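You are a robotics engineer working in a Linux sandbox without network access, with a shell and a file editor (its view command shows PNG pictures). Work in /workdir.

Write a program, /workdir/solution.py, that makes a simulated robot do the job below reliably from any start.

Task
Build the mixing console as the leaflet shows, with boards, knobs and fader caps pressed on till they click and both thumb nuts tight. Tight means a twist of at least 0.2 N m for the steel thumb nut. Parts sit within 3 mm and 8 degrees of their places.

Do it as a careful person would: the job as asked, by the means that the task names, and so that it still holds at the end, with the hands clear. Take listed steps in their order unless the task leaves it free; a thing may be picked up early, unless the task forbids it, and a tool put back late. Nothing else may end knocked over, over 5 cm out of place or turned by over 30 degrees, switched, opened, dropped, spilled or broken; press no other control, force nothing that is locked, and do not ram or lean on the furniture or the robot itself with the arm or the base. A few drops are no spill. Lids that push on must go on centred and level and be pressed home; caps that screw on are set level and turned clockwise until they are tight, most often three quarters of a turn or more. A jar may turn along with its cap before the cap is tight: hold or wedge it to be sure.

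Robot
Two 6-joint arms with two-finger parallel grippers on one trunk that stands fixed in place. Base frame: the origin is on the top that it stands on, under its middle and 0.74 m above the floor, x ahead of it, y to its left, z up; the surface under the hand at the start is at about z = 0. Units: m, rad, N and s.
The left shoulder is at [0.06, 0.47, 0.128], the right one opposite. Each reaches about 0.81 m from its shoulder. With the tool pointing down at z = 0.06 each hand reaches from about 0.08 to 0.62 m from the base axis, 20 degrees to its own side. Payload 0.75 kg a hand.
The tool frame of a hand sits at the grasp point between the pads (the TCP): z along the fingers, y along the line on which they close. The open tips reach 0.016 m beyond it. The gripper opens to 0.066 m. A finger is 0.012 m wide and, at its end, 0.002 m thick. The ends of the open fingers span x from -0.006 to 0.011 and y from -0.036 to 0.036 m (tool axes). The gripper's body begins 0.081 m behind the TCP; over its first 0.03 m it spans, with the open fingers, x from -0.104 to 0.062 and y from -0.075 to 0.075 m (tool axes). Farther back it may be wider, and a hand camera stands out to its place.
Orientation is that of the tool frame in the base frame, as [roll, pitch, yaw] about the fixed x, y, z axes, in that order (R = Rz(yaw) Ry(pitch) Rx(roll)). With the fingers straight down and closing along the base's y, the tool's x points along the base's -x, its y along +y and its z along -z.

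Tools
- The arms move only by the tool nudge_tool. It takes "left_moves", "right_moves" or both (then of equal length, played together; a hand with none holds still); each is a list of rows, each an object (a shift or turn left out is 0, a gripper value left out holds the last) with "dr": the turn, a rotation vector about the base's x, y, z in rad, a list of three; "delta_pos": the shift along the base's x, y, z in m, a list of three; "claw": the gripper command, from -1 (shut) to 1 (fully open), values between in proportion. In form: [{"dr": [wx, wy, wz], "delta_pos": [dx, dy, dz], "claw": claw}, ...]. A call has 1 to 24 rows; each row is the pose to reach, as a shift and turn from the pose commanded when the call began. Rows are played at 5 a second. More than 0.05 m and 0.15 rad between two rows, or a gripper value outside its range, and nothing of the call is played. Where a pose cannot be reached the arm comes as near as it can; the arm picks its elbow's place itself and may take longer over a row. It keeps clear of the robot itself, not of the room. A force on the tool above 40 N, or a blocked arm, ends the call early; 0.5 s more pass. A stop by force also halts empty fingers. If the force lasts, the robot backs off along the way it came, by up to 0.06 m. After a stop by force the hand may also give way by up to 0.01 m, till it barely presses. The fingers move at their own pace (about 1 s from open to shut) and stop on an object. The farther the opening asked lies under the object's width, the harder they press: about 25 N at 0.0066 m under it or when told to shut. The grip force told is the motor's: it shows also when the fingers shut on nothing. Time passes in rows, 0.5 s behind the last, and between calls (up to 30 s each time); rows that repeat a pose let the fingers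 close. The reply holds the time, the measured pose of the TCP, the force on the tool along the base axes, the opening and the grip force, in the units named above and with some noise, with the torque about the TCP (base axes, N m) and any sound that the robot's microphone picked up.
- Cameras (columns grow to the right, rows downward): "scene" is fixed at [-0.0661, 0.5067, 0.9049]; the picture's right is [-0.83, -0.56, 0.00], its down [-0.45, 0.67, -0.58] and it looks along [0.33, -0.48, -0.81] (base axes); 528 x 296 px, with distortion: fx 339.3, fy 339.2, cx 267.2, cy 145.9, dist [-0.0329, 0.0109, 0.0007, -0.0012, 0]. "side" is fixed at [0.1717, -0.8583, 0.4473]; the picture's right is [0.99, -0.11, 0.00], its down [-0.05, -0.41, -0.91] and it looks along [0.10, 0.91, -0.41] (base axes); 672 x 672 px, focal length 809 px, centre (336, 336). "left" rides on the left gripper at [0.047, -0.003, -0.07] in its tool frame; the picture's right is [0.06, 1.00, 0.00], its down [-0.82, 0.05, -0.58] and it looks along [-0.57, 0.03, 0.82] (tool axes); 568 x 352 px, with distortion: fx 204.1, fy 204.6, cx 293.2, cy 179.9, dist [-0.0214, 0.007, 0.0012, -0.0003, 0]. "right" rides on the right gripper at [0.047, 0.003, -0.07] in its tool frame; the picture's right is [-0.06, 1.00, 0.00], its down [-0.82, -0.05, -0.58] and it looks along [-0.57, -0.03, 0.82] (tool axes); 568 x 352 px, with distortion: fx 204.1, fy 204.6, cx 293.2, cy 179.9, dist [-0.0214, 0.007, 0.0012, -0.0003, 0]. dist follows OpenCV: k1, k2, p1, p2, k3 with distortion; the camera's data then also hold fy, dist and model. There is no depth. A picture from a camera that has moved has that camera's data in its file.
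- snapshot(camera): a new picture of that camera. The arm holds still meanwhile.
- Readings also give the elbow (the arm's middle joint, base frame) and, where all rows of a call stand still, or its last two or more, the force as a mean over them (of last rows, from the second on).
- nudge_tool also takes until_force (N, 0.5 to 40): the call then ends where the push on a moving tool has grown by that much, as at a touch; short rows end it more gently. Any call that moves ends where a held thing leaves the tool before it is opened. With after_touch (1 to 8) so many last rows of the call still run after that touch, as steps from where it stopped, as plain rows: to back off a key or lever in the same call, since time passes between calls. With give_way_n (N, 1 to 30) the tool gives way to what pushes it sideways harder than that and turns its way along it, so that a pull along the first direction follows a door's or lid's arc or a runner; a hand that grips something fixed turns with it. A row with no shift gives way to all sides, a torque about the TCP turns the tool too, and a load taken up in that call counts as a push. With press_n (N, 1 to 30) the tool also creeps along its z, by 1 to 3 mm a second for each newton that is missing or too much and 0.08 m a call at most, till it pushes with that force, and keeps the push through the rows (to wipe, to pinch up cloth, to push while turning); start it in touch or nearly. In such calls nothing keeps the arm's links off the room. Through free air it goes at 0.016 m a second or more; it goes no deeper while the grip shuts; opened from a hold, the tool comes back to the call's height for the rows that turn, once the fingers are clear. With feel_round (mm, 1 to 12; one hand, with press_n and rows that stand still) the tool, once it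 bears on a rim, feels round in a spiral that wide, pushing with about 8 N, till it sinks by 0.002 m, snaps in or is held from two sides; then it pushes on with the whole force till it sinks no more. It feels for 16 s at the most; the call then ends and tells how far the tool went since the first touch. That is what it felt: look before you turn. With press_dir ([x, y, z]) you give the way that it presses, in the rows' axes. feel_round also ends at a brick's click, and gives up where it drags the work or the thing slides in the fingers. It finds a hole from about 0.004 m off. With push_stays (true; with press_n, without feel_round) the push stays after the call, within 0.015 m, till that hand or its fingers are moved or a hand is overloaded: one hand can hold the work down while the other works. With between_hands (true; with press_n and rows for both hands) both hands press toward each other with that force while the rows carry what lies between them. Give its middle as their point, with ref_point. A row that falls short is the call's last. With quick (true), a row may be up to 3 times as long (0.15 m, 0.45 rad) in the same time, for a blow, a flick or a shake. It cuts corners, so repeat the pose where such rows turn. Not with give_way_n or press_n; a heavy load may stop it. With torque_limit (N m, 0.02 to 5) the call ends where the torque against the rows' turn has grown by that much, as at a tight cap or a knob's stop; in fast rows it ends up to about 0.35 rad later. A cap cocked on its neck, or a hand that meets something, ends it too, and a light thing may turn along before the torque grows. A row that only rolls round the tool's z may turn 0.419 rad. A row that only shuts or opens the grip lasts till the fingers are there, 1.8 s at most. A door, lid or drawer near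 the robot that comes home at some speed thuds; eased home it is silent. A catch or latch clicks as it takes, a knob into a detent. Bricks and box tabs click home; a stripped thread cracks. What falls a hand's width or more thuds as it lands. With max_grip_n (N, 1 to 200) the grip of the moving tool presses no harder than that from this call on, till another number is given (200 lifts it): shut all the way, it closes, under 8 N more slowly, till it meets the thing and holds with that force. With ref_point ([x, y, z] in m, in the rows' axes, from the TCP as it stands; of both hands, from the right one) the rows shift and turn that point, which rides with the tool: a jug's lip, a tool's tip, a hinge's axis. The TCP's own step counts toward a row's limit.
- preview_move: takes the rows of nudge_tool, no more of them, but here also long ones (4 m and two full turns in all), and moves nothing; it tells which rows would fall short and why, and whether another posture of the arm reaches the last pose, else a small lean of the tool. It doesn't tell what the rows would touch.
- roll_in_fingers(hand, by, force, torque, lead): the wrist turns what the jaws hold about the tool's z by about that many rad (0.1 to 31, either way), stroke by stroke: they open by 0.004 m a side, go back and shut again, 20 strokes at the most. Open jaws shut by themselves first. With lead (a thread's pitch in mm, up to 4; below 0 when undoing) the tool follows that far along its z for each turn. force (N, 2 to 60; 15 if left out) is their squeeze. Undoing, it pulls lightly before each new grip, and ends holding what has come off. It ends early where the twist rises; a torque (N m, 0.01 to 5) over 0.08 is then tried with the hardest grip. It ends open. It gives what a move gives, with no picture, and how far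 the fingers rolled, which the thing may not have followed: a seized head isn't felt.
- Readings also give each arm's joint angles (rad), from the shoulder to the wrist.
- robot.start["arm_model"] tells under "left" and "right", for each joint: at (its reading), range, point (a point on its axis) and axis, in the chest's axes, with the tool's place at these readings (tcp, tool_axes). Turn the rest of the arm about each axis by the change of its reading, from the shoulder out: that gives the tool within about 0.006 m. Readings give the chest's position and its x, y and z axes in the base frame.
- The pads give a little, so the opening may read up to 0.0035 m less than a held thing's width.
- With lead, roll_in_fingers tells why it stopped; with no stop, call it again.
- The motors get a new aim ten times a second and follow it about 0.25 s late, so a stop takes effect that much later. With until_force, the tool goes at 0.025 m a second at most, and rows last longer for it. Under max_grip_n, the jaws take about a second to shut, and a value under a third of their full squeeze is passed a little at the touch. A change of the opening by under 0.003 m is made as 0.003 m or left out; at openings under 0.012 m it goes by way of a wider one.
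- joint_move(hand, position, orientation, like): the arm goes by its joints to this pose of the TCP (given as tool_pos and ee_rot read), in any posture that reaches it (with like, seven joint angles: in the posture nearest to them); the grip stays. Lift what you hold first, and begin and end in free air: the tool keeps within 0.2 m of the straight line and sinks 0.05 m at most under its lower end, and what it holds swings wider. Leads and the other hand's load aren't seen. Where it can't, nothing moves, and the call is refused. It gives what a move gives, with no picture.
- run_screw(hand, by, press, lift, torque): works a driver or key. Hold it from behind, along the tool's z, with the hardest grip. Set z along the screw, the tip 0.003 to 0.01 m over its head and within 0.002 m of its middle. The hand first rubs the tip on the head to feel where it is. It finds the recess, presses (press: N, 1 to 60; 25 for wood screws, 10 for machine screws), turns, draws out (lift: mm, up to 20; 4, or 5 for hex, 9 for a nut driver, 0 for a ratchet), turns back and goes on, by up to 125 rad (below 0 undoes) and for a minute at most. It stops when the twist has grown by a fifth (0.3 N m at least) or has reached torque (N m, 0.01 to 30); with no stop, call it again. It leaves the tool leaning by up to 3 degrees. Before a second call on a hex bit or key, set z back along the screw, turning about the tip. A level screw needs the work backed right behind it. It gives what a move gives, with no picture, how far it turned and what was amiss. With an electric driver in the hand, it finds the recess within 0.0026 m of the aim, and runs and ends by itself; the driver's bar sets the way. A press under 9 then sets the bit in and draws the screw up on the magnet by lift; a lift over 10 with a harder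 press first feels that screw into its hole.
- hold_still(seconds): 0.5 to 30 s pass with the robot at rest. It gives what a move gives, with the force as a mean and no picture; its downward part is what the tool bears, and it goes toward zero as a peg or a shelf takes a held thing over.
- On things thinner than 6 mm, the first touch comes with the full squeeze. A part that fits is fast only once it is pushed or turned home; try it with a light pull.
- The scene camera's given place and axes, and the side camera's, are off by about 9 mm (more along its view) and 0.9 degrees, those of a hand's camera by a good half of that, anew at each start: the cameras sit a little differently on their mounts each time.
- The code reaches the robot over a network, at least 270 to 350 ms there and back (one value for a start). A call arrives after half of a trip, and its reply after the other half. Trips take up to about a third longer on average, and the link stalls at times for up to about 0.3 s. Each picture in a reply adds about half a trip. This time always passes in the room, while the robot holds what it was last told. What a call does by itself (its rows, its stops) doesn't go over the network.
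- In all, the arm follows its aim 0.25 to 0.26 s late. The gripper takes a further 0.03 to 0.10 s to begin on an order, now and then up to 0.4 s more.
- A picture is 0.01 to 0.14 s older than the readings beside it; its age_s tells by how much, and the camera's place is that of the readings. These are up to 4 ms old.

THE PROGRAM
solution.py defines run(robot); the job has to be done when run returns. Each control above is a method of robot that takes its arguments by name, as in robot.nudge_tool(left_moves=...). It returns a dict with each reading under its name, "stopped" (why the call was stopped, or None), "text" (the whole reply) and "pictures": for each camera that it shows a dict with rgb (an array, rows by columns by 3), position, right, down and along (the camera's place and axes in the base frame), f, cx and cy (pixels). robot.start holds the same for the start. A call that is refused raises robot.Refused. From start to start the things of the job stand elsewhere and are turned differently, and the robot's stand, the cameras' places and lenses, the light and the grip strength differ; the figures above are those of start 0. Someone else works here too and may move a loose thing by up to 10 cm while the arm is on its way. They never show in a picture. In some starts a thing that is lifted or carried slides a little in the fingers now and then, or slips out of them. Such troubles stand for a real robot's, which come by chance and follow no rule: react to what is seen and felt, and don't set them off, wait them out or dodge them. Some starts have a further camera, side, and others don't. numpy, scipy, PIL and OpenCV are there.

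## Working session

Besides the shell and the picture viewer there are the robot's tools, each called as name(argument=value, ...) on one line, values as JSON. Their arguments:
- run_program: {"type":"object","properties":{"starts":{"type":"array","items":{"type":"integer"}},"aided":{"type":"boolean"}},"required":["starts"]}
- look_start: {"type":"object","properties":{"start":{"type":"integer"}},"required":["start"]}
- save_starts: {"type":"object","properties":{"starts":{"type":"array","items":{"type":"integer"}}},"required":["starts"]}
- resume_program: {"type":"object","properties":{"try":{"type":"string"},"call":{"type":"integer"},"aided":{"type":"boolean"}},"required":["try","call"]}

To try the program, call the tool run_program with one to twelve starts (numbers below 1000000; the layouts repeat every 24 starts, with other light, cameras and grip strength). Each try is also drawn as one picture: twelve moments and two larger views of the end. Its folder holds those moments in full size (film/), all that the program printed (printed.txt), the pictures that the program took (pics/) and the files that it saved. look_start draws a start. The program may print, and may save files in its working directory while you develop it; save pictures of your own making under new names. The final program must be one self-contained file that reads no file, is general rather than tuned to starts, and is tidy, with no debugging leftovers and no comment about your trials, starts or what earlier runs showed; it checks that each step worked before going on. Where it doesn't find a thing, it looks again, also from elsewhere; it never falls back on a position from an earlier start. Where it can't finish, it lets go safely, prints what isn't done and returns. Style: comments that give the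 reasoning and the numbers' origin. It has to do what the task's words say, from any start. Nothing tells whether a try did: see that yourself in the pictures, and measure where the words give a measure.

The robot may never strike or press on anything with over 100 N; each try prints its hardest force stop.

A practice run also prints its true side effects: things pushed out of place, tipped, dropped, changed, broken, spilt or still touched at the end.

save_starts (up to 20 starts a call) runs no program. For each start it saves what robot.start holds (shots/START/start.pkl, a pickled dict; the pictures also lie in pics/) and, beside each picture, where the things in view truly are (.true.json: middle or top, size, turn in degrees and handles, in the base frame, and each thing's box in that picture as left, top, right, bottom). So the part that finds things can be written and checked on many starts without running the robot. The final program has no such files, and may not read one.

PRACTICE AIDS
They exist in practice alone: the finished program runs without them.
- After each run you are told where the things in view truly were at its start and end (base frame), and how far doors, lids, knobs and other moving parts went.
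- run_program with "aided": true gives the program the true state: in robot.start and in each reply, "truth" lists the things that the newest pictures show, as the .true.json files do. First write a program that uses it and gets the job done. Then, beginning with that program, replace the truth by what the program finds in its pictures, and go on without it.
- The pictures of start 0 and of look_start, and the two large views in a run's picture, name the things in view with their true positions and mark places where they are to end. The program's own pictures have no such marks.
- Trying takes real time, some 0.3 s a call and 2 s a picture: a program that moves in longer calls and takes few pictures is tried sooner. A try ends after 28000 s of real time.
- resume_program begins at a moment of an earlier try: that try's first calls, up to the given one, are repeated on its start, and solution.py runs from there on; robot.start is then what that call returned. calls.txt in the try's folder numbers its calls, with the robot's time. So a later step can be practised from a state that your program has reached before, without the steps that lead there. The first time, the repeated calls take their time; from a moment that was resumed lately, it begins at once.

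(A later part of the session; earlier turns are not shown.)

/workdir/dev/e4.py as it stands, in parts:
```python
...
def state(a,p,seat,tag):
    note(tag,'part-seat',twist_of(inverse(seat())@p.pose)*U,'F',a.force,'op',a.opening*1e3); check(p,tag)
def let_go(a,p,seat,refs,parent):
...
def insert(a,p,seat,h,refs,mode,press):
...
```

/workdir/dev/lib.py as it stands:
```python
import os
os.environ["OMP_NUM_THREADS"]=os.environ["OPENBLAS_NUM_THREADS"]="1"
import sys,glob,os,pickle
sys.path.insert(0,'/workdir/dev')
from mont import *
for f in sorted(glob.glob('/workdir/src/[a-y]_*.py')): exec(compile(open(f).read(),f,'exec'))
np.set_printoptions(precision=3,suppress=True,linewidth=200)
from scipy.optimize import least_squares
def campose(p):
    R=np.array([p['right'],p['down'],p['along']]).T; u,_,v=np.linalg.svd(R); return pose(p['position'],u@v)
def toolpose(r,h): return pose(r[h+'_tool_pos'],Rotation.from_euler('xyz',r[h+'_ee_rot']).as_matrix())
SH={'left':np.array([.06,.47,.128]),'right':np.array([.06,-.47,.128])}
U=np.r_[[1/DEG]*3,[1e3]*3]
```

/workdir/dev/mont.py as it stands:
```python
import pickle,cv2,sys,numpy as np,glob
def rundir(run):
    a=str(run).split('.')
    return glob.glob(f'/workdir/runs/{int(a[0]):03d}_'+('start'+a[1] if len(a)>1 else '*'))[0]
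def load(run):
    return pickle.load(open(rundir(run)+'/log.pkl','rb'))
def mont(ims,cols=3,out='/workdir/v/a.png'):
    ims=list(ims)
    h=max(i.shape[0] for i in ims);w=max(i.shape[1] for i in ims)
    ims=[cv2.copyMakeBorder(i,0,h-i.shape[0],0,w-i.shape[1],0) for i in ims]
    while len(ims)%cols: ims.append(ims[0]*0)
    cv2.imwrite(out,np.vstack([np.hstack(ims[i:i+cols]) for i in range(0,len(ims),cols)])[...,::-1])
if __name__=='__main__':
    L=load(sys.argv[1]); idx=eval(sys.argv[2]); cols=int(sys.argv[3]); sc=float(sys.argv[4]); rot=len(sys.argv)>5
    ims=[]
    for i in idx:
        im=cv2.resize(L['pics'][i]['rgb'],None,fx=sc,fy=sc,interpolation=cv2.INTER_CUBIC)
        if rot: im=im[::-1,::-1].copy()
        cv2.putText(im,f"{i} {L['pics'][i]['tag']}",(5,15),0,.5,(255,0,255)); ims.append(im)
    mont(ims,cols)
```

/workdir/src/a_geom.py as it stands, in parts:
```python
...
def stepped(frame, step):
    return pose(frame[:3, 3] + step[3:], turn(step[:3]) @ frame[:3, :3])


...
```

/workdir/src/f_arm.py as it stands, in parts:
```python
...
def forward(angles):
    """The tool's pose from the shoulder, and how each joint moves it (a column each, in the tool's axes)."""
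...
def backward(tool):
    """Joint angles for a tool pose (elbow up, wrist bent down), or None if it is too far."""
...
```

```bash
cd /workdir && f(){ grep -v "SAID None |  {}" runs/008_start$1/printed.txt | grep -v "CHECK step\|CHECK seen\|CHECK open\|settle\|mount\|CHECK over\|CHECK before\|seen part\|open part" | sed 's/  */ /g;s/part-seat//;s/; the commanded pose is now the measured one//g' | cut -c1-${2:-170}; }; f 2 230| sed -n '/PICK blue cap/,/^.193/p' | grep -v "look" ; echo; f 3 | grep -v "look\|CHECK shut\|inhand\|CHECK lifted" | head -48; echo; f 20 | sed -n '/PICK plate/,/^.86/p' | sed 's/\] look/] L/'
```

```text
[123 181s] PICK blue cap right 0.59
[133 195s] opening 13.3 33.4
[134 195s] CHECK shut blue cap est [ 339.1 -265.8 6.6] true-est [ 0.9 -0.2 0.4] yaw -112.93 -113.0 tilt 0.02 0 [0.0, 0.013]
[134 195s] inhand [-0.3 -0. 0. -0.4 -0.5 0.8]
[136 197s] CHECK lifted blue cap est [ 340.3 -264.9 43.9] true-est [-0.3 -0.1 1.1] yaw -113.05 -113.0 tilt 1.69 0 [0.039, 0.052]
[136 197s] inhand [-0.4 1.6 0.3 -1.8 -0.2 2.1] [-0.1 -0.5 -4. ] 13.3
[136 197s] CARRY 0.75 0.81
[149 214s] hover  [-0.3 -0.1 -0.1 -0.1 -0.3 14.5] F [ 0.3 -1.3 -1.8] op 13.3
[149 214s] CHECK hover blue cap est [191.7 -23.3 50.1] true-est [1.3 0.3 4.9] yaw -96.94 -97.0 tilt 0.36 1 [0.048, 0.061]
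[150 216s] step  [-0. 0.1 0. 0.2 -0.4 11.8] F [0.8 1. 1.3] op 13.3
[151 217s] step  [-0. 0.1 0.1 -0.3 -0.5 8.4] F [0.9 2.4 2.7] op 13.3
[152 218s] step  [ 0.1 -0.2 0.1 -0.1 0.7 2.7] F [2.1 2.6 3. ] op 13.3
[153 219s] step  [ 0.1 -0.1 -0. -0.3 0.7 1.5] F [1.3 0.8 3.5] op 13.3
[154 221s] step  [ 0.1 0. 0.1 -0.5 0.9 -0.6] F [ 1.4 0.3 10. ] op 13.3
[156 224s] SAID None | heard: snap {'heard': 'snap'}
[156 224s] pressed  [-0.2 0.6 -0.1 -0.2 0.9 -1.6] F [-0.7 -6.7 22.7] op 13.3
[156 224s] CHECK pressed blue cap est [192.8 -23.4 33.9] true-est [1.2 0.4 5.1] yaw -96.95 -97.0 tilt 0.81 2 [0.032, 0.045]
[161 230s] after  [-0.7 0.3 0. -0.1 1.1 -1.8] F [ 0.4 -1.6 -3.1] op 66.0
[161 230s] CHECK after blue cap est [193.2 -23.4 33.7] true-est [0.8 0.4 5.3] yaw -96.9 -97.0 tilt 0.83 0 [0.032, 0.045]
[162 232s] PICK green cap right 0.73
[170 243s] opening 13.3 33.0
[171 243s] CHECK shut green cap est [ 339.7 -141.2 6.2] true-est [-0.7 -0.8 0.8] yaw -125.74 -125.0 tilt 0.08 0 [0.0, 0.013]
[171 243s] inhand [-0.2 0.1 0.5 -0.3 1.5 -1.7]
[173 246s] CHECK lifted green cap est [ 336.3 -146.2 38.2] true-est [-0.3 0.2 1.8] yaw -125.27 -125.0 tilt 2.16 1 [0.034, 0.047]
[173 246s] inhand [-0.1 1.8 0. -1.3 0.2 0.4] [-1.1 -0.1 -3.4] 13.3
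[173 246s] CARRY 0.62 0.67
[192 270s] hover  [ 0. 0.5 0. -1.6 0.2 15.7] F [0.4 4.4 1.7] op 13.3
[192 270s] CHECK hover green cap est [196.8 18.1 51.1] true-est [ 1.2 -0.1 4.9] yaw -96.9 -97.0 tilt 0.44 1 [0.049, 0.062]
[193 278s] SAID stopped in row 10 (right hand): it sank and bears again, or is held from two sides | the right tool went since the first touch: [0.0, -0.003, -0.0085] / heard: snap / stopped in row 10 (right hand): it sank and bea

[11 25s] PICK blue board right 0.45
[19 35s] opening 11.0 23.8
[22 37s] CARRY 0.76 0.91
[37 58s] hover  [ 0.1 -0.1 0. -0.2 0.2 14.1] F [-1.6 -2.5 -1. ] op 11.0
[37 58s] CHECK hover blue board est [221.9 -69.8 39.2] true-est [ 1.1 -0.2 3.8] yaw -90.66 -91.0 tilt 0.1 0 [0.026, 0.059]
[38 61s] SAID stopped in row 7 (right hand): the force on the tool changed by as much as was asked; the commanded pose now lies on the row's line, as far along as the too
[38 61s] touch  [ 0.2 0.7 0.3 -1.6 1. 5.8] F [0.4 1.7 3.1] op 11.0
[38 61s] CHECK touch blue board est [222.7 -68.7 30.8] true-est [ 1.3 -0.3 4.2] yaw -90.43 -90.0 tilt 0.73 1 [0.018, 0.051]
[40 65s] pressed  [ 0.4 1.3 -0. -0.7 0.8 3.9] F [ -6. -15.8 24.8] op 11.0
[40 65s] CHECK pressed blue board est [222.4 -69.8 28.9] true-est [ 1.6 -0.2 3.1] yaw -90.69 -91.0 tilt 1.32 2 [0.015, 0.049]
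[45 71s] after  [ 0.2 -0. 0.1 -0.1 -0. -0.1] F [ 1.2 -0.5 -2.5] op 65.8
[45 71s] CHECK after blue board est [221.7 -70. 24.9] true-est [1.3 0. 3.1] yaw -90.61 -91.0 tilt 0.21 0 [0.012, 0.044]
[46 73s] PICK green board right 0.5
[57 88s] opening 11.0 23.7
[60 90s] CARRY 0.72 0.81
[71 105s] hover  [-0. 0.1 -0.1 -0.3 -0.2 13.5] F [ 0.2 1. -2.6] op 11.0
[71 105s] CHECK hover green board est [222.4 -29.9 38.5] true-est [ 0.6 -0.1 3.5] yaw -90.68 -91.0 tilt 0.09 1 [0.025, 0.058]
[72 108s] light  [ 0.9 2.4 0.3 -8.6 2.7 7.5] F [0.7 0.3 5.8] op 11.0
[72 108s] CHECK light green board est [225.1 -22.3 32.5] true-est [ 0.9 -0.7 2.5] yaw -90.22 -90.0 tilt 2.54 3 [0.018, 0.053]
[74 112s] pressed  [ 1.2 3.7 0.4 -12.1 3.5 6.6] F [-1.8 -7.1 27. ] op 11.0
[74 112s] CHECK pressed green board est [225.8 -19.1 31.6] true-est [ 1.2 -0.9 3.4] yaw -90.13 -90.0 tilt 3.83 3 [0.018, 0.052]
[76 114s] SAID stopped in row 1 (right hand): the force on the tool passed its limit at 40 N (the readings are from after the stop) | stops so far: 1, the hardest at 40 N
[79 118s] after  [ 0.3 22.4 0.9 -10. 3. 6.7] F [ 1.3 2. -2.2] op 65.8
[79 118s] CHECK after green board est [225.6 -26.2 30.6] true-est [ 0.4 -0.8 2.4] yaw -89.64 -90.0 tilt 22.33 25 [0.012, 0.055]
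[80 120s] PICK blue cap right 0.54
[88 131s] SAID None | stops so far: 1, the hardest at 40 N {'stops so far': '1, the hardest at 40 N'}
[88 131s] opening 13.6 23.9
[91 134s] CARRY 0.79 0.93
[102 149s] hover  [ 0.2 0.2 -0.1 -0.5 -0.2 16. ] F [-0.2 0.3 0.3] op 13.6
[102 149s] CHECK hover blue cap est [199.9 -69.3 51.2] true-est [0.1 0.3 3.8] yaw -90.66 -91.0 tilt 0.28 2 [0.048, 0.062]
[103 152s] SAID stopped in row 7 (right hand): the force on the tool changed by as much as was asked; the commanded pose now lies on the row's line, as far along as the t
[103 152s] touch  [ 0.1 0.9 -0.2 -2.3 0.4 8.2] F [-0.5 -0.5 2.7] op 13.6
[103 152s] CHECK touch blue cap est [200.6 -67.6 43.4] true-est [-0.6 -0.4 3.6] yaw -90.76 -91.0 tilt 0.87 2 [0.04, 0.054]
[105 156s] SAID None | stops so far: 1, the hardest at 40 N {'stops so far': '1, the hardest at 40 N'}
[105 156s] pressed  [ 0.3 2.2 -0.1 -5.8 1.3 7.4] F [-1.4 -1. 21.4] op 13.6
[105 156s] CHECK pressed blue cap est [201.5 -64.2 42.7] true-est [-0.5 0.2 4.3] yaw -90.68 -91.0 tilt 2.23 3 [0.04, 0.054]
[107 158s] SAID None | stops so far: 1, the hardest at 40 N {'stops so far': '1, the hardest at 40 N'}
[110 162s] after  [ 0.2 2.3 0.1 -6.1 1.5 7.5] F [ 0.3 2.4 -1.7] op 66.1
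[110 162s] CHECK after blue cap est [201.7 -63.9 42.8] true-est [-0.7 -6.1 -2.8] yaw -90.51 -89.0 tilt 2.29 0 [0.033, 0.046]
[111 164s] PICK green cap right 0.74
[119 175s] SAID None | stops so far: 1, the hardest at 40 N {'stops so far': '1, the hardest at 40 N'}
[119 175s] opening 13.6 24.1
[122 177s] CARRY 0.3 0.48
[133 193s] hover  [-0. -0.2 0. -5.4 0.1 12.9] F [ 0.9 1.3 -2.5] op 13.6
[133 193s] CHECK hover green cap est [203.8 -30.6 54. ] true-est [ 0.2 -0.4 3. ] yaw -89.89 -90.0 tilt 23.08 23 [0.048, 0.066]
[134 195s] SAID None | stops so far: 1, the hardest at 40 N {'stops so far': '1, the hardest at 40 N'}
[134 195s] light  [ 0.4 1. -0. -10.6 0.2 5.8] F [-2.2 -5.6 0.4] op 13.6
[134 195s] CHECK light green cap est [203.9 -23.2 49.4] true-est [0.1 0.2 2.6] yaw -90.0 -90.0 tilt 24.28 24 [0.043, 0.062]

[11 25s] PICK plate left 0.53
[13 27s] L plate 1.00/402 [-0. 0.1 -0.4 -1.5 -4.3 -1.4];
[15 29s] L plate 1.00/475 [ 0.1 -0. 0. -0.2 -0.4 -0.1];
[25 42s] L plate 1.00/355 [ 0.1 0. 0. -0.1 -0.2 -0.4];
[26 44s] opening 11.4 32.6
[27 44s] L plate 1.00/341 [ 0. 0. 0.1 -0.9 -0. 0.1];
[27 44s] CHECK shut plate est [273.6 341.1 13.6] true-est [ 0.4 -0.1 0.4] yaw -94.98 -95.0 tilt 0.04 0 [0.0, 0.027]
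[27 44s] inhand [-0.2 0.3 -0.2 0.3 -0. 1.9]
[29 48s] L plate 1.00/349 [-0.6 1.9 -0.1 -0.8 -0.3 -3.6];
[29 48s] CHECK lifted plate est [272. 343.8 76.5] true-est [ 0. -0.8 -0.5] yaw -94.61 -94.0 tilt 2.59 3 [0.056, 0.096]
[29 48s] inhand [-2. 0.8 -0.1 0.2 -0.4 2. ] [ 1.3 0.2 -6.8] 11.7
[29 48s] CARRY 0.69 0.84
[32 53s] L plate 1.00/350 [-0.1 0.1 -0. -0.1 -0.1 -0.3];
[34 55s] L case 1.00/49 [ 0. 0.1 0.1 -0.5 0.2 -0.1]; plate 0.97/352 [-0.1 0.1 -0. -0. -0. -0.1];
[39 61s] L case 1.00/51 [ 0. 0. 0.1 -0. 0.1 -0. ]; plate 1.00/352 [-0. 0.1 -0. -0. -0. -0.2];
[39 61s] hover  [ 0.2 0.3 0.3 -0.7 0.9 27.7] F [ 0.2 -0.4 -6.1] op 11.7
[39 61s] CHECK hover plate est [272.5 39.2 66.2] true-est [1.5 0.8 2.8] yaw -86.82 -86.0 tilt 0.41 0 [0.054, 0.083]
[40 63s] step  [-0.5 -0.2 -0.3 1.3 -3.2 28.8] F [ 1.1 -3.1 -1.3] op 11.7
[41 64s] step  [ 0.5 -0.2 -0.1 0.8 1. 25.9] F [ 0.1 -1.6 0.9] op 11.7
[42 66s] step  [ 0.1 -0.2 0.3 -0.4 -0. 18.2] F [ 0.3 -0.5 0.2] op 11.7
[43 67s] step  [ 0. -0.1 0. 0.3 -0.4 14.1] F [ 0.7 -0.3 0.3] op 11.7
[44 68s] step  [-0.2 0.1 -0. -0.7 -0.8 8.3] F [ 0.3 -2.1 0.1] op 11.7
[45 69s] step  [-0.2 0.2 -0.1 -0.9 -0.8 3.1] F [ 0.6 -1. 0.6] op 11.7
[46 71s] step  [-0.2 0.3 -0.1 -0.6 -0.7 1.3] F [-0.1 0.7 0.3] op 11.7
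[47 72s] step  [ 0.1 -0.2 -0.2 0.8 -0. 0.8] F [ 0.6 -0.7 10.6] op 11.7
[48 73s] step  [ 0.1 -0.2 -0.1 0.7 0.1 0.7] F [-0.3 -1.1 13.2] op 11.7
[49 73s] L case 1.00/100 [ 0.2 -0.5 -0. -0.6 0.2 -1.3]; plate 1.00/347 [-0.2 0.3 -0.1 -0.1 -0.2 -0.5];
[53 80s] L case 0.99/167 [ 0.5 -0.3 0.1 -0.3 1.8 -0.6]; plate 1.00/457 [-0.2 0.2 -0.1 -0.1 -0.5 -0.2];
[53 80s] after  [-0.4 0.3 -0.2 1.3 -0.9 1.5] F [ 0. -0.1 -3.8] op 65.6
[53 80s] CHECK after plate est [271.1 37.3 40. ] true-est [1.9 1.7 2. ] yaw -87.56 -87.0 tilt 0.44 0 [0.028, 0.055]
[55 84s] PICK nut right 0.74
[57 87s] L case 0.65/119 [ 0.2 -0.4 -0.6 -0.3 3. -0.9]; nut 1.00/42 [-0.1 -0.1 -0.7 1.4 -5.1 -0.4];
[59 89s] L case 1.00/100 [-0.1 -0.7 0.2 0.5 -0.8 -2.1]; nut 0.94/47 [-0. 0.1 -0.1 0.3 -0.5 -0.4];
[63 94s] L nut 0.80/69 [-0. 0.2 0. 1. -0.2 -0.7];
[64 96s] opening 24.2 32.8
[65 96s] L nut 0.75/57 [ 3.1 0.8 -0.1 -1.3 0.2 0.6];
[65 96s] CHECK shut nut est [ 396.6 -170.7 7.2] true-est [ 1.4 0.7 -0.2] yaw -87.45 -99.0 tilt 3.06 0 [0.0, 0.014]
[65 96s] inhand [-0.4 -3.1 -0.1 2. -0.2 0.1]
[67 99s] L nut 0.72/61 [ 1. -1. -0. -0.1 -0.3 1.3];
[67 99s] CHECK lifted nut est [ 395.9 -171.5 38.3] true-est [ 2.1 0.5 -1.3] yaw -87.7 -99.0 tilt 4.04 1 [0.03, 0.045]
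[67 99s] inhand [ 0.3 -4.7 -0. 2.6 0.2 -0.7] [ 1. 0.3 -3.4] 24.2
[67 99s] CARRY 0.8 0.88
[70 104s] L case 0.53/229 [-0.2 -0.1 0.1 -0.7 -0.7 1. ]; plate 0.98/559 [ 0.6 -0.2 0.1 -1.1 0.1 -1.1]; nut 0.80/55 [-0.3 2.3 -0.1 -0.7 -0.3 1. ];
[72 106s] L case 0.55/305 [-0. -0.1 0.1 0.4 -2.8 1.3]; plate 0.96/524 [ 0.1 -0. 0. 0.2 0.2 -0.3]; nut 0.76/58 [-1.3 0.4 -0. -0.2 -0.6 0.4];
[76 111s] L case 0.59/279 [-0.1 -0.4 -0.1 0.3 -3. 1. ]; plate 0.97/490 [-0. 0. 0. 0.2 0.1 -0. ]; nut 0.88/57 [-0.8 0.5 -0. -0.1 -0.3 0.2];
[81 118s] hover  [ 0. -0.2 -0. 0.1 -0.3 25.4] F [-0.7 -3. -1.5] op 24.2
[81 118s] CHECK hover nut est [220.6 -64.3 59.5] true-est [ 3.4 0.3 -1.5] yaw -86.69 -98.0 tilt 0.2 4 [0.05, 0.066]
[82 120s] step  [-0. 0.1 0.2 -0.8 -0.7 24.5] F [1. 1.3 0.7] op 24.2
[83 121s] step  [-0.1 0.4 -0. 0.4 -1.8 16.6] F [-0.2 1.8 2.3] op 24.2
[84 122s] step  [-0.1 -0.3 0.1 0.3 -2.1 13. ] F [-3.9 -5.7 0. ] op 24.2
[85 123s] step  [-0.1 -0.3 0.4 0.3 -2. 11. ] F [-4.4 -3.2 6.3] op 24.2
[86 125s] step  [-0.3 -0.1 0.1 0.3 -2.1 8.8] F [-5.5 -5.6 17.5] op 24.2
```

```bash
cd /workdir && cat > dev/ov.py <<'EOF'
from mont import *
ims=[]
sc=float(sys.argv[2])
for a in sys.argv[3:]:
    run,idx=a.split(':')
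    for i in idx.split(','):
        im=cv2.imread(f'{rundir(run)}/ov/{i}.jpg')
        if im is None: print('no',i); continue
        im=cv2.resize(im[...,::-1],None,fx=sc/2,fy=sc/2,interpolation=cv2.INTER_AREA); cv2.putText(im,f'{run}:{i}',(5,15),0,.5,(255,0,255)); ims.append(im)
mont(ims,int(sys.argv[1]))
EOF
ls runs/008_start20/ov runs/008_start2/ov | tr '\n' ' '; python3 dev/ov.py 2 1.5 8.2:39,77,194 8.20:45,90 8.0:45,66
```

```text
runs/008_start2/ov: 10.jpg 101.jpg 104.jpg 106.jpg 114.jpg 116.jpg 118.jpg 122.jpg 125.jpg 127.jpg 13.jpg 132.jpg 134.jpg 136.jpg 139.jpg 141.jpg 149.jpg 15.jpg 155.jpg 157.jpg 161.jpg 164.jpg 166.jpg 169.jpg 171.jpg 173.jpg 176.jpg 178.jpg 184.jpg 194.jpg 196.jpg 200.jpg 21.jpg 23.jpg 25.jpg 28.jpg 3.jpg 30.jpg 39.jpg 47.jpg 5.jpg 51.jpg 54.jpg 56.jpg 63.jpg 65.jpg 67.jpg 70.jpg 72.jpg 77.jpg 8.jpg 83.jpg 85.jpg 89.jpg 92.jpg 94.jpg 97.jpg 99.jpg  runs/008_start20/ov: 10.jpg 13.jpg 15.jpg 25.jpg 27.jpg 29.jpg 3.jpg 32.jpg 34.jpg 39.jpg 49.jpg 5.jpg 53.jpg 57.jpg 59.jpg 63.jpg 65.jpg 67.jpg 70.jpg 72.jpg 76.jpg 8.jpg 90.jpg 96.jpg no 45[ WARN:0@0.035] global loadsave.cpp:275 findDecoder imread_('/workdir/runs/008_start20/ov/45.jpg'): can't open/read file: check file path/integrity
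```

View /workdir/v/a.png

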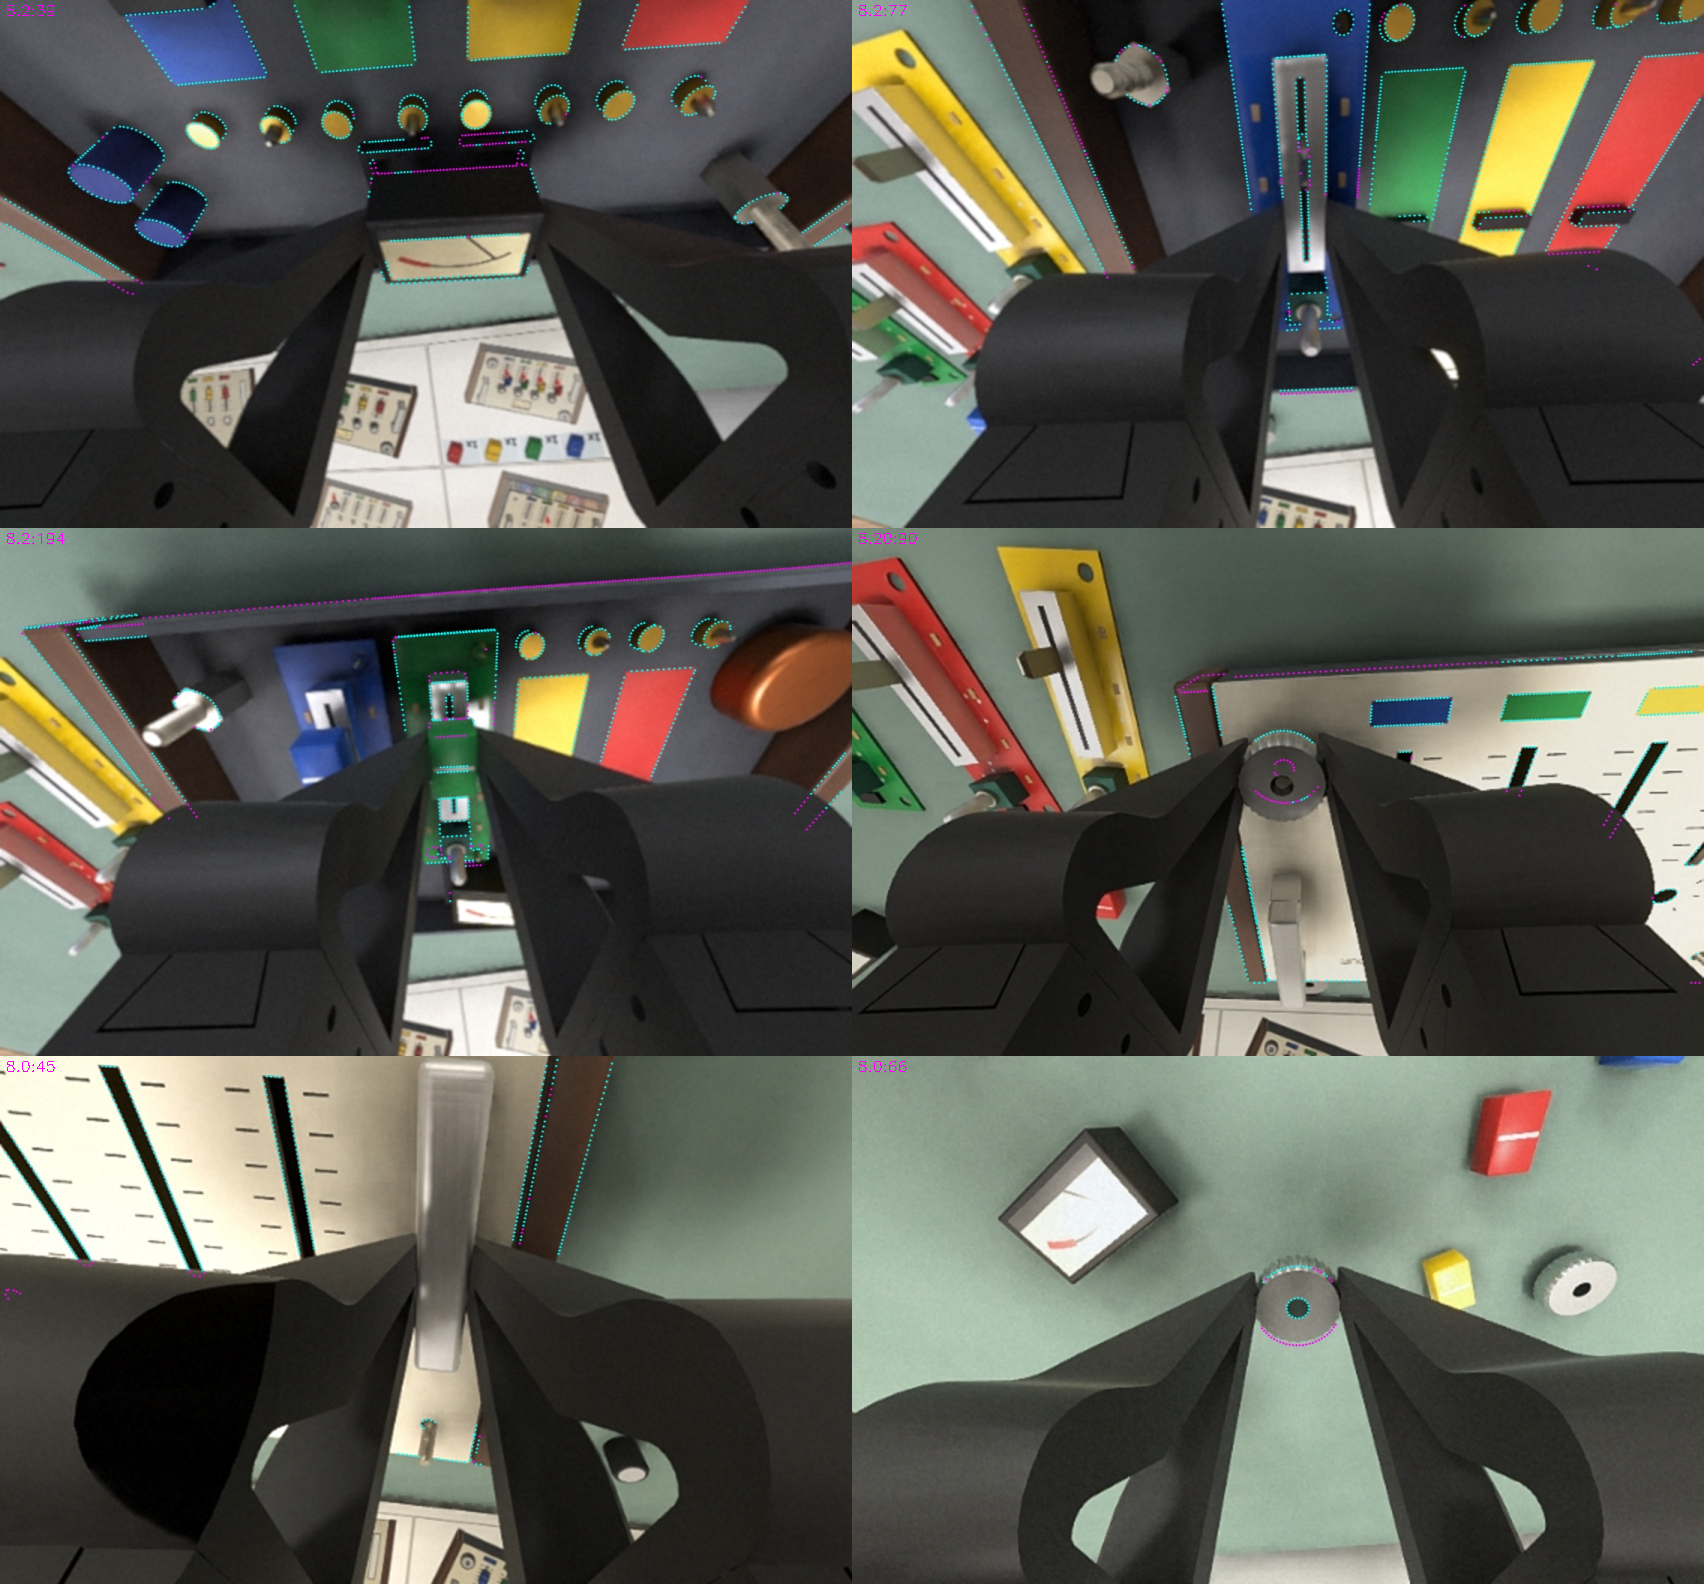

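```bash
cd /workdir && cat >> dev/mont.py <<'EOF'
def calls(run):
    out=[]
    with open(rundir(run)+'/log.pk','rb') as f:
        while True:
            try: out.append(pickle.load(f))
            except Exception: return out
EOF
cat > dev/fric1.py <<'EOF'
from lib import *
def series(run,h):
    prev=None; S=[]
    for n,name,k,r in calls(run):
        if 'time_s' not in r: continue
        T=toolpose(r,h); T[:3,3]-=SH[h]
        if prev is not None and (h+'_moves' in k or k.get('hand')==h):
            plain=name=='nudge_tool' and len(k)==1 and not r['stopped']
            row=k[h+'_moves'][-1] if name=='nudge_tool' else dict(dr=[0,0,0],delta_pos=[0,0,0])
            q0=backward(prev); qa=backward(stepped(prev,np.r_[row['dr'],row['delta_pos']])); q1=backward(T)
            if qa is not None and q0 is not None and q1 is not None:
              J=forward(q1)[1]; tau=J.T@np.r_[T[:3,:3].T@r[h+'_ft_torque'],T[:3,:3].T@r[h+'_force']]
              S.append(dict(n=n,plain=plain,c=qa-q0,m=q1-q0,q=q1,tau=tau,F=np.array(r[h+'_force']),t=r['time_s'],rows=len(k.get(h+'_moves',[]))))
        prev=T
    return S
if __name__=='__main__':
    e=np.zeros(6); np.set_printoptions(formatter={'float':lambda x:f'{x:5.1f}'})
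    for d in series(sys.argv[1],sys.argv[2]):
        if np.abs(d['c']).max()>.2: e*=0; print(d['n'],'big',np.sign(d['m'])); continue
        e+=d['c']-d['m']
        if int(sys.argv[3])<=d['n']<=int(sys.argv[4]): print(d['n'],int(d['plain']),d['c']*1e3,d['m']*1e3,e*1e3,d['tau'][:3])
        if d['n']>int(sys.argv[4]): break
EOF
python3 dev/fric1.py 8.2 right 160 192 | tail -28; python3 dev/fric1.py 8.2 right 70 84 | tail -12; python3 - <<'EOF'
import sys; sys.path.insert(0,'/workdir/dev')
from lib import *
for n,name,k,r in calls('8.20'):
    if name=='roll_in_fingers': print(r['text'])
EOF
```

```text
102 big [  1.0  -1.0  -1.0  -1.0   1.0   1.0]
103 big [  1.0   1.0  -1.0  -1.0   1.0   1.0]
124 big [ -1.0  -1.0   1.0   1.0  -1.0  -1.0]
138 big [  1.0   1.0  -1.0  -1.0   1.0   1.0]
160 1 [  0.0   0.0   0.0   0.0   0.0   0.0] [ -0.1  -0.8  -7.6   0.1   8.3  -0.5] [ -0.1 -44.4  -1.6   3.3   9.8  -6.2] [ -0.4   1.4   1.2]
162 1 [ -0.3 -35.4 -68.4   0.5 103.7  -2.4] [  1.0 -24.3 -78.8  -1.6 107.7  -1.5] [ -1.4 -55.5   8.8   5.4   5.8  -7.1] [  0.5   1.0   0.7]
163 big [ -1.0  -1.0   1.0   1.0  -1.0   1.0]
165 1 [ -8.9  86.5  99.6   9.7 -149.6  -5.0] [-10.1  48.1 109.0   5.6 -156.2   4.3] [  1.2  38.4  -9.3   4.1   6.6  -9.4] [ -0.1  -0.4  -0.2]
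167 1 [  6.0  62.3  27.0   0.3 -72.4  -6.7] [  2.6  65.6  24.5  -0.1 -70.7  -2.2] [  4.6  35.1  -6.8   4.5   4.9 -13.9] [ -0.2  -1.1  -1.1]
168 1 [ -2.1  18.5  13.0  -0.4 -31.4  -4.2] [  0.1  17.5  10.6  -0.9 -25.3  -5.8] [  2.4  36.2  -4.4   5.0  -1.2 -12.3] [ -0.1  -1.1  -1.0]
170 1 [  0.0   0.0   0.0   0.0   0.0   0.0] [  0.0  -0.7   6.7   0.1  -8.1  -4.9] [  2.3  36.9 -11.1   4.8   6.8  -7.4] [  0.4  -3.8  -2.7]
172 1 [  0.2 -84.1 -55.7  -3.1 116.0  -0.7] [ -0.8 -55.6 -35.3   1.1 110.0  -3.5] [  3.3   8.4 -31.5   0.6  12.8  -4.7] [  0.3   1.3   1.0]
174 1 [ -0.5 -80.8 -115.2  -0.2 196.0   0.1] [ -0.8 -72.6 -129.9   0.8 203.3  -3.1] [  3.6   0.2 -16.8  -0.4   5.5  -1.5] [ -0.3   1.5   1.2]
175 big [  1.0   1.0  -1.0  -1.0   1.0  -1.0]
177 1 [  6.4  49.3  74.3  11.1 -83.5   7.7] [  7.2  40.1  69.4   8.3 -79.1   7.1] [ -0.8   9.3   4.9   2.8  -4.4   0.5] [  0.0  -0.7  -0.2]
179 1 [ -5.5  21.6  15.9  -4.0 -30.7  -4.9] [ -1.5  25.9   9.8   0.3 -27.6  -1.1] [ -4.8   4.9  11.0  -1.5  -7.6  -3.3] [ -0.3  -0.8  -0.3]
180 1 [ -0.6 -27.4   7.6  -0.3  -4.2  -1.8] [ -0.3   0.3   8.4  -6.2  -3.6  -0.2] [ -5.1 -22.8  10.3   4.4  -8.2  -4.9] [  0.4  -0.2  -1.8]
181 1 [  0.1  -8.4  -9.0   9.5   2.3  -1.3] [ -0.6  -0.6   0.3  12.6   0.4  -1.0] [ -4.3 -30.6   0.9   1.3  -6.2  -5.1] [  0.3   0.3  -0.6]
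182 1 [  0.6  -7.1  -3.0 -12.2   0.1   0.5] [  0.2  -1.4  -4.4  -6.8   2.4  -3.2] [ -3.9 -36.3   2.3  -4.2  -8.5  -1.4] [  0.1   1.4   0.6]
183 1 [  0.0  -5.8   9.1   2.6  -3.5   3.7] [ -0.1  -6.9   1.7  -0.4  -4.0  -0.2] [ -3.8 -35.2   9.7  -1.1  -8.0   2.4] [  0.5   0.9  -0.7]
185 1 [ -1.5  17.9  -3.1   5.3   6.4   3.6] [  0.2  -0.2  -1.1   2.1   1.7   1.6] [ -5.5 -17.1   7.7   2.2  -3.3   4.4] [ -0.3   0.4  -0.0]
186 1 [ -0.2   8.2  -0.7  -1.6   0.9   0.6] [ -0.8  -0.6   1.0   0.5  -3.2   4.1] [ -4.9  -8.3   6.0   0.0   0.8   1.0] [  0.7  -1.0  -1.3]
187 1 [  0.8   4.6  -2.2  -1.2   5.4  -4.4] [ -0.4   0.3  -0.4  -3.2   6.6  -1.6] [ -3.7  -4.0   4.2   2.1  -0.4  -1.9] [  0.4   1.1   2.0]
188 1 [  0.6   1.8   0.3   4.7  -5.8   0.2] [  0.2   0.6  -2.1   1.6   4.8  -0.2] [ -3.3  -2.8   6.6   5.3 -11.0  -1.4] [  0.1   1.2   2.5]
189 1 [ -0.0  -1.1   4.8  -0.3  -8.7   0.3] [ -0.4   1.1   2.8   4.0 -15.3   0.7] [ -2.9  -5.0   8.6   1.0  -4.3  -1.8] [ -0.5  -1.0  -1.2]
190 1 [  0.4  -5.0  -4.4  -6.1  13.5  -0.7] [  0.6  -0.9   1.4  -5.6   7.7   0.1] [ -3.1  -9.2   2.8   0.5   1.5  -2.6] [ -0.1  -0.5  -1.2]
191 1 [ -0.5   2.3  -4.3   7.2  -0.8  -0.5] [  0.1   0.1  -3.8   6.7   7.9   0.1] [ -3.6  -7.0   2.2   1.0  -7.2  -3.2] [ -0.4   1.5   2.0]
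192 1 [ -0.2   0.2   6.9  -8.4 -12.0  -0.8] [ -0.5  -0.0   2.2  -3.1 -15.0  -2.6] [ -3.3  -6.7   6.9  -4.2  -4.3  -1.4] [  0.4  -1.0  -1.6]
69 big [  1.0   1.0  -1.0  -1.0   1.0   1.0]
71 1 [ -9.2  40.3 119.2  34.2 -167.8 -15.2] [-11.8  31.5 105.9  30.5 -162.0 -11.3] [  2.5   8.9  13.3   3.6  -5.8  -3.9] [  0.0  -1.3  -1.4]
73 1 [ 10.3  21.3  26.0  -9.3 -37.0   2.8] [  8.2  21.8  19.8  -5.6 -27.2   2.4] [  4.6   8.3  19.6  -0.1 -15.7  -3.5] [ -0.2  -0.9  -1.0]
74 1 [ -5.1 -16.0   5.0   8.0  -9.4  -2.7] [  0.4   1.0   9.1   5.4 -13.9  -1.5] [ -0.8  -8.7  15.5   2.5 -11.1  -4.7] [  0.2  -0.7  -1.7]
75 1 [ -1.9  -8.7 -14.6  -5.6  10.1   0.6] [ -2.2  -0.2   0.1  -3.7   5.4  -0.7] [ -0.5 -17.3   0.8   0.6  -6.5  -3.4] [  0.1   1.4   1.2]
76 1 [  1.6  -1.7  -5.2   4.0  -2.3   0.9] [ -0.4   0.0  -9.5   1.2   5.6  -1.1] [  1.5 -19.0   5.1   3.4 -14.3  -1.4] [ -0.5   0.8   1.3]
78 1 [  0.8  25.1  17.9  -1.1 -16.7   2.3] [ -0.1  -0.6   6.2  -0.4 -20.3   0.2] [  2.4   6.7  16.9   2.7 -10.8   0.7] [ -0.1  -1.4  -1.2]
79 1 [  0.6  13.1   9.0  -0.7  -6.4   0.6] [  0.3   9.0  13.3   0.6  -9.5   0.6] [  2.8  10.9  12.6   1.4  -7.7   0.7] [ -0.2  -1.3  -1.4]
80 1 [ -0.1   8.6  -5.0  -0.8  -7.5  -0.5] [ -0.1   7.1  -0.6   1.5  -4.1  -0.6] [  2.8  12.3   8.2  -1.0 -11.1   0.8] [ -0.3  -0.4  -0.1]
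81 1 [  0.1   1.0   5.9  -2.4  -8.2   0.4] [  0.8   1.4  -0.5  -2.1  -1.3   1.8] [  2.0  12.0  14.6  -1.2 -18.0  -0.5] [ -0.2  -1.9  -0.3]
82 1 [ -0.8   6.0   5.4   2.2 -11.9  -1.7] [  0.5  -1.1   2.0  -1.1  -5.2   1.0] [  0.7  19.1  18.0   2.1 -24.7  -3.2] [ -0.3  -4.1  -1.3]
84 0 [  0.0   0.0   0.0   0.0   0.0   0.0] [  0.1  -1.0   6.6  -1.4  -9.0  -1.2] [  0.6  20.1  11.4   3.5 -15.6  -2.1] [  0.2 -11.6  -3.0]
time_s: 189.3
left_tool_pos: [0.2479, 0.3237, 0.2142]
left_ee_rot: [-3.066, 0.012, 3.1]
left_force: [0.3, 0.0, -0.2]
left_mean force: [0.01, -0.16, -0.01]
left_ft_torque: [0.01, -0.02, -0.04]
left_opening: 0.0656
left_finger_force: 0.0
left_joint angles: [0.613, -0.433, 0.0, 2.044, 0.058, 1.482, 0.565]
left_elbow: [0.001, 0.5109, 0.4251]
right_tool_pos: [0.2206, -0.0561, 0.0583]
right_ee_rot: [-3.136, 0.04, 1.623]
right_force: [1.5, 1.6, -1.2]
right_mean force: [1.36, 2.65, -0.87]
right_ft_torque: [0.04, -0.03, 0.03]
right_opening: 0.0658
right_finger_force: 0.1
right_joint angles: [1.206, 0.421, 0.0, 1.56, -0.012, 1.199, 2.728]
right_elbow: [0.1228, -0.3049, 0.3781]
chest position: [-0.0001, 0.0001, 0.1278]
chest axes: [[1.0, 0.0, 0.0], [0.0, 1.0, 0.0], [0.0, 0.0, 1.0]]
fingers rolled: 4.73
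strokes: 6
time_s: 251.7
left_tool_pos: [0.2479, 0.3238, 0.2145]
left_ee_rot: [-3.065, 0.012, 3.1]
left_force: [0.6, -0.6, -0.8]
left_mean force: [0.06, 0.11, -0.21]
left_ft_torque: [0.03, -0.01, 0.01]
left_opening: 0.0656
left_finger_force: 0.0
left_joint angles: [0.613, -0.435, 0.0, 2.044, 0.058, 1.482, 0.565]
left_elbow: [0.0009, 0.512, 0.4249]
right_tool_pos: [0.2203, -0.0544, 0.0521]
right_ee_rot: [-3.138, 0.031, 1.817]
right_force: [0.2, -0.1, -0.9]
right_mean force: [-0.07, -0.1, -1.36]
right_ft_torque: [0.12, -0.05, 0.01]
right_opening: 0.0587
right_finger_force: 0.0
right_joint angles: [1.21, 0.426, 0.0, 1.574, -0.016, 1.169, 2.541]
right_elbow: [0.1228, -0.303, 0.377]
chest position: [-0.0001, 0.0001, 0.1278]
chest axes: [[1.0, 0.0, 0.0], [0.0, 1.0, 0.0], [0.0, 0.0, 1.0]]
fingers rolled: 9.25
strokes: 5
```

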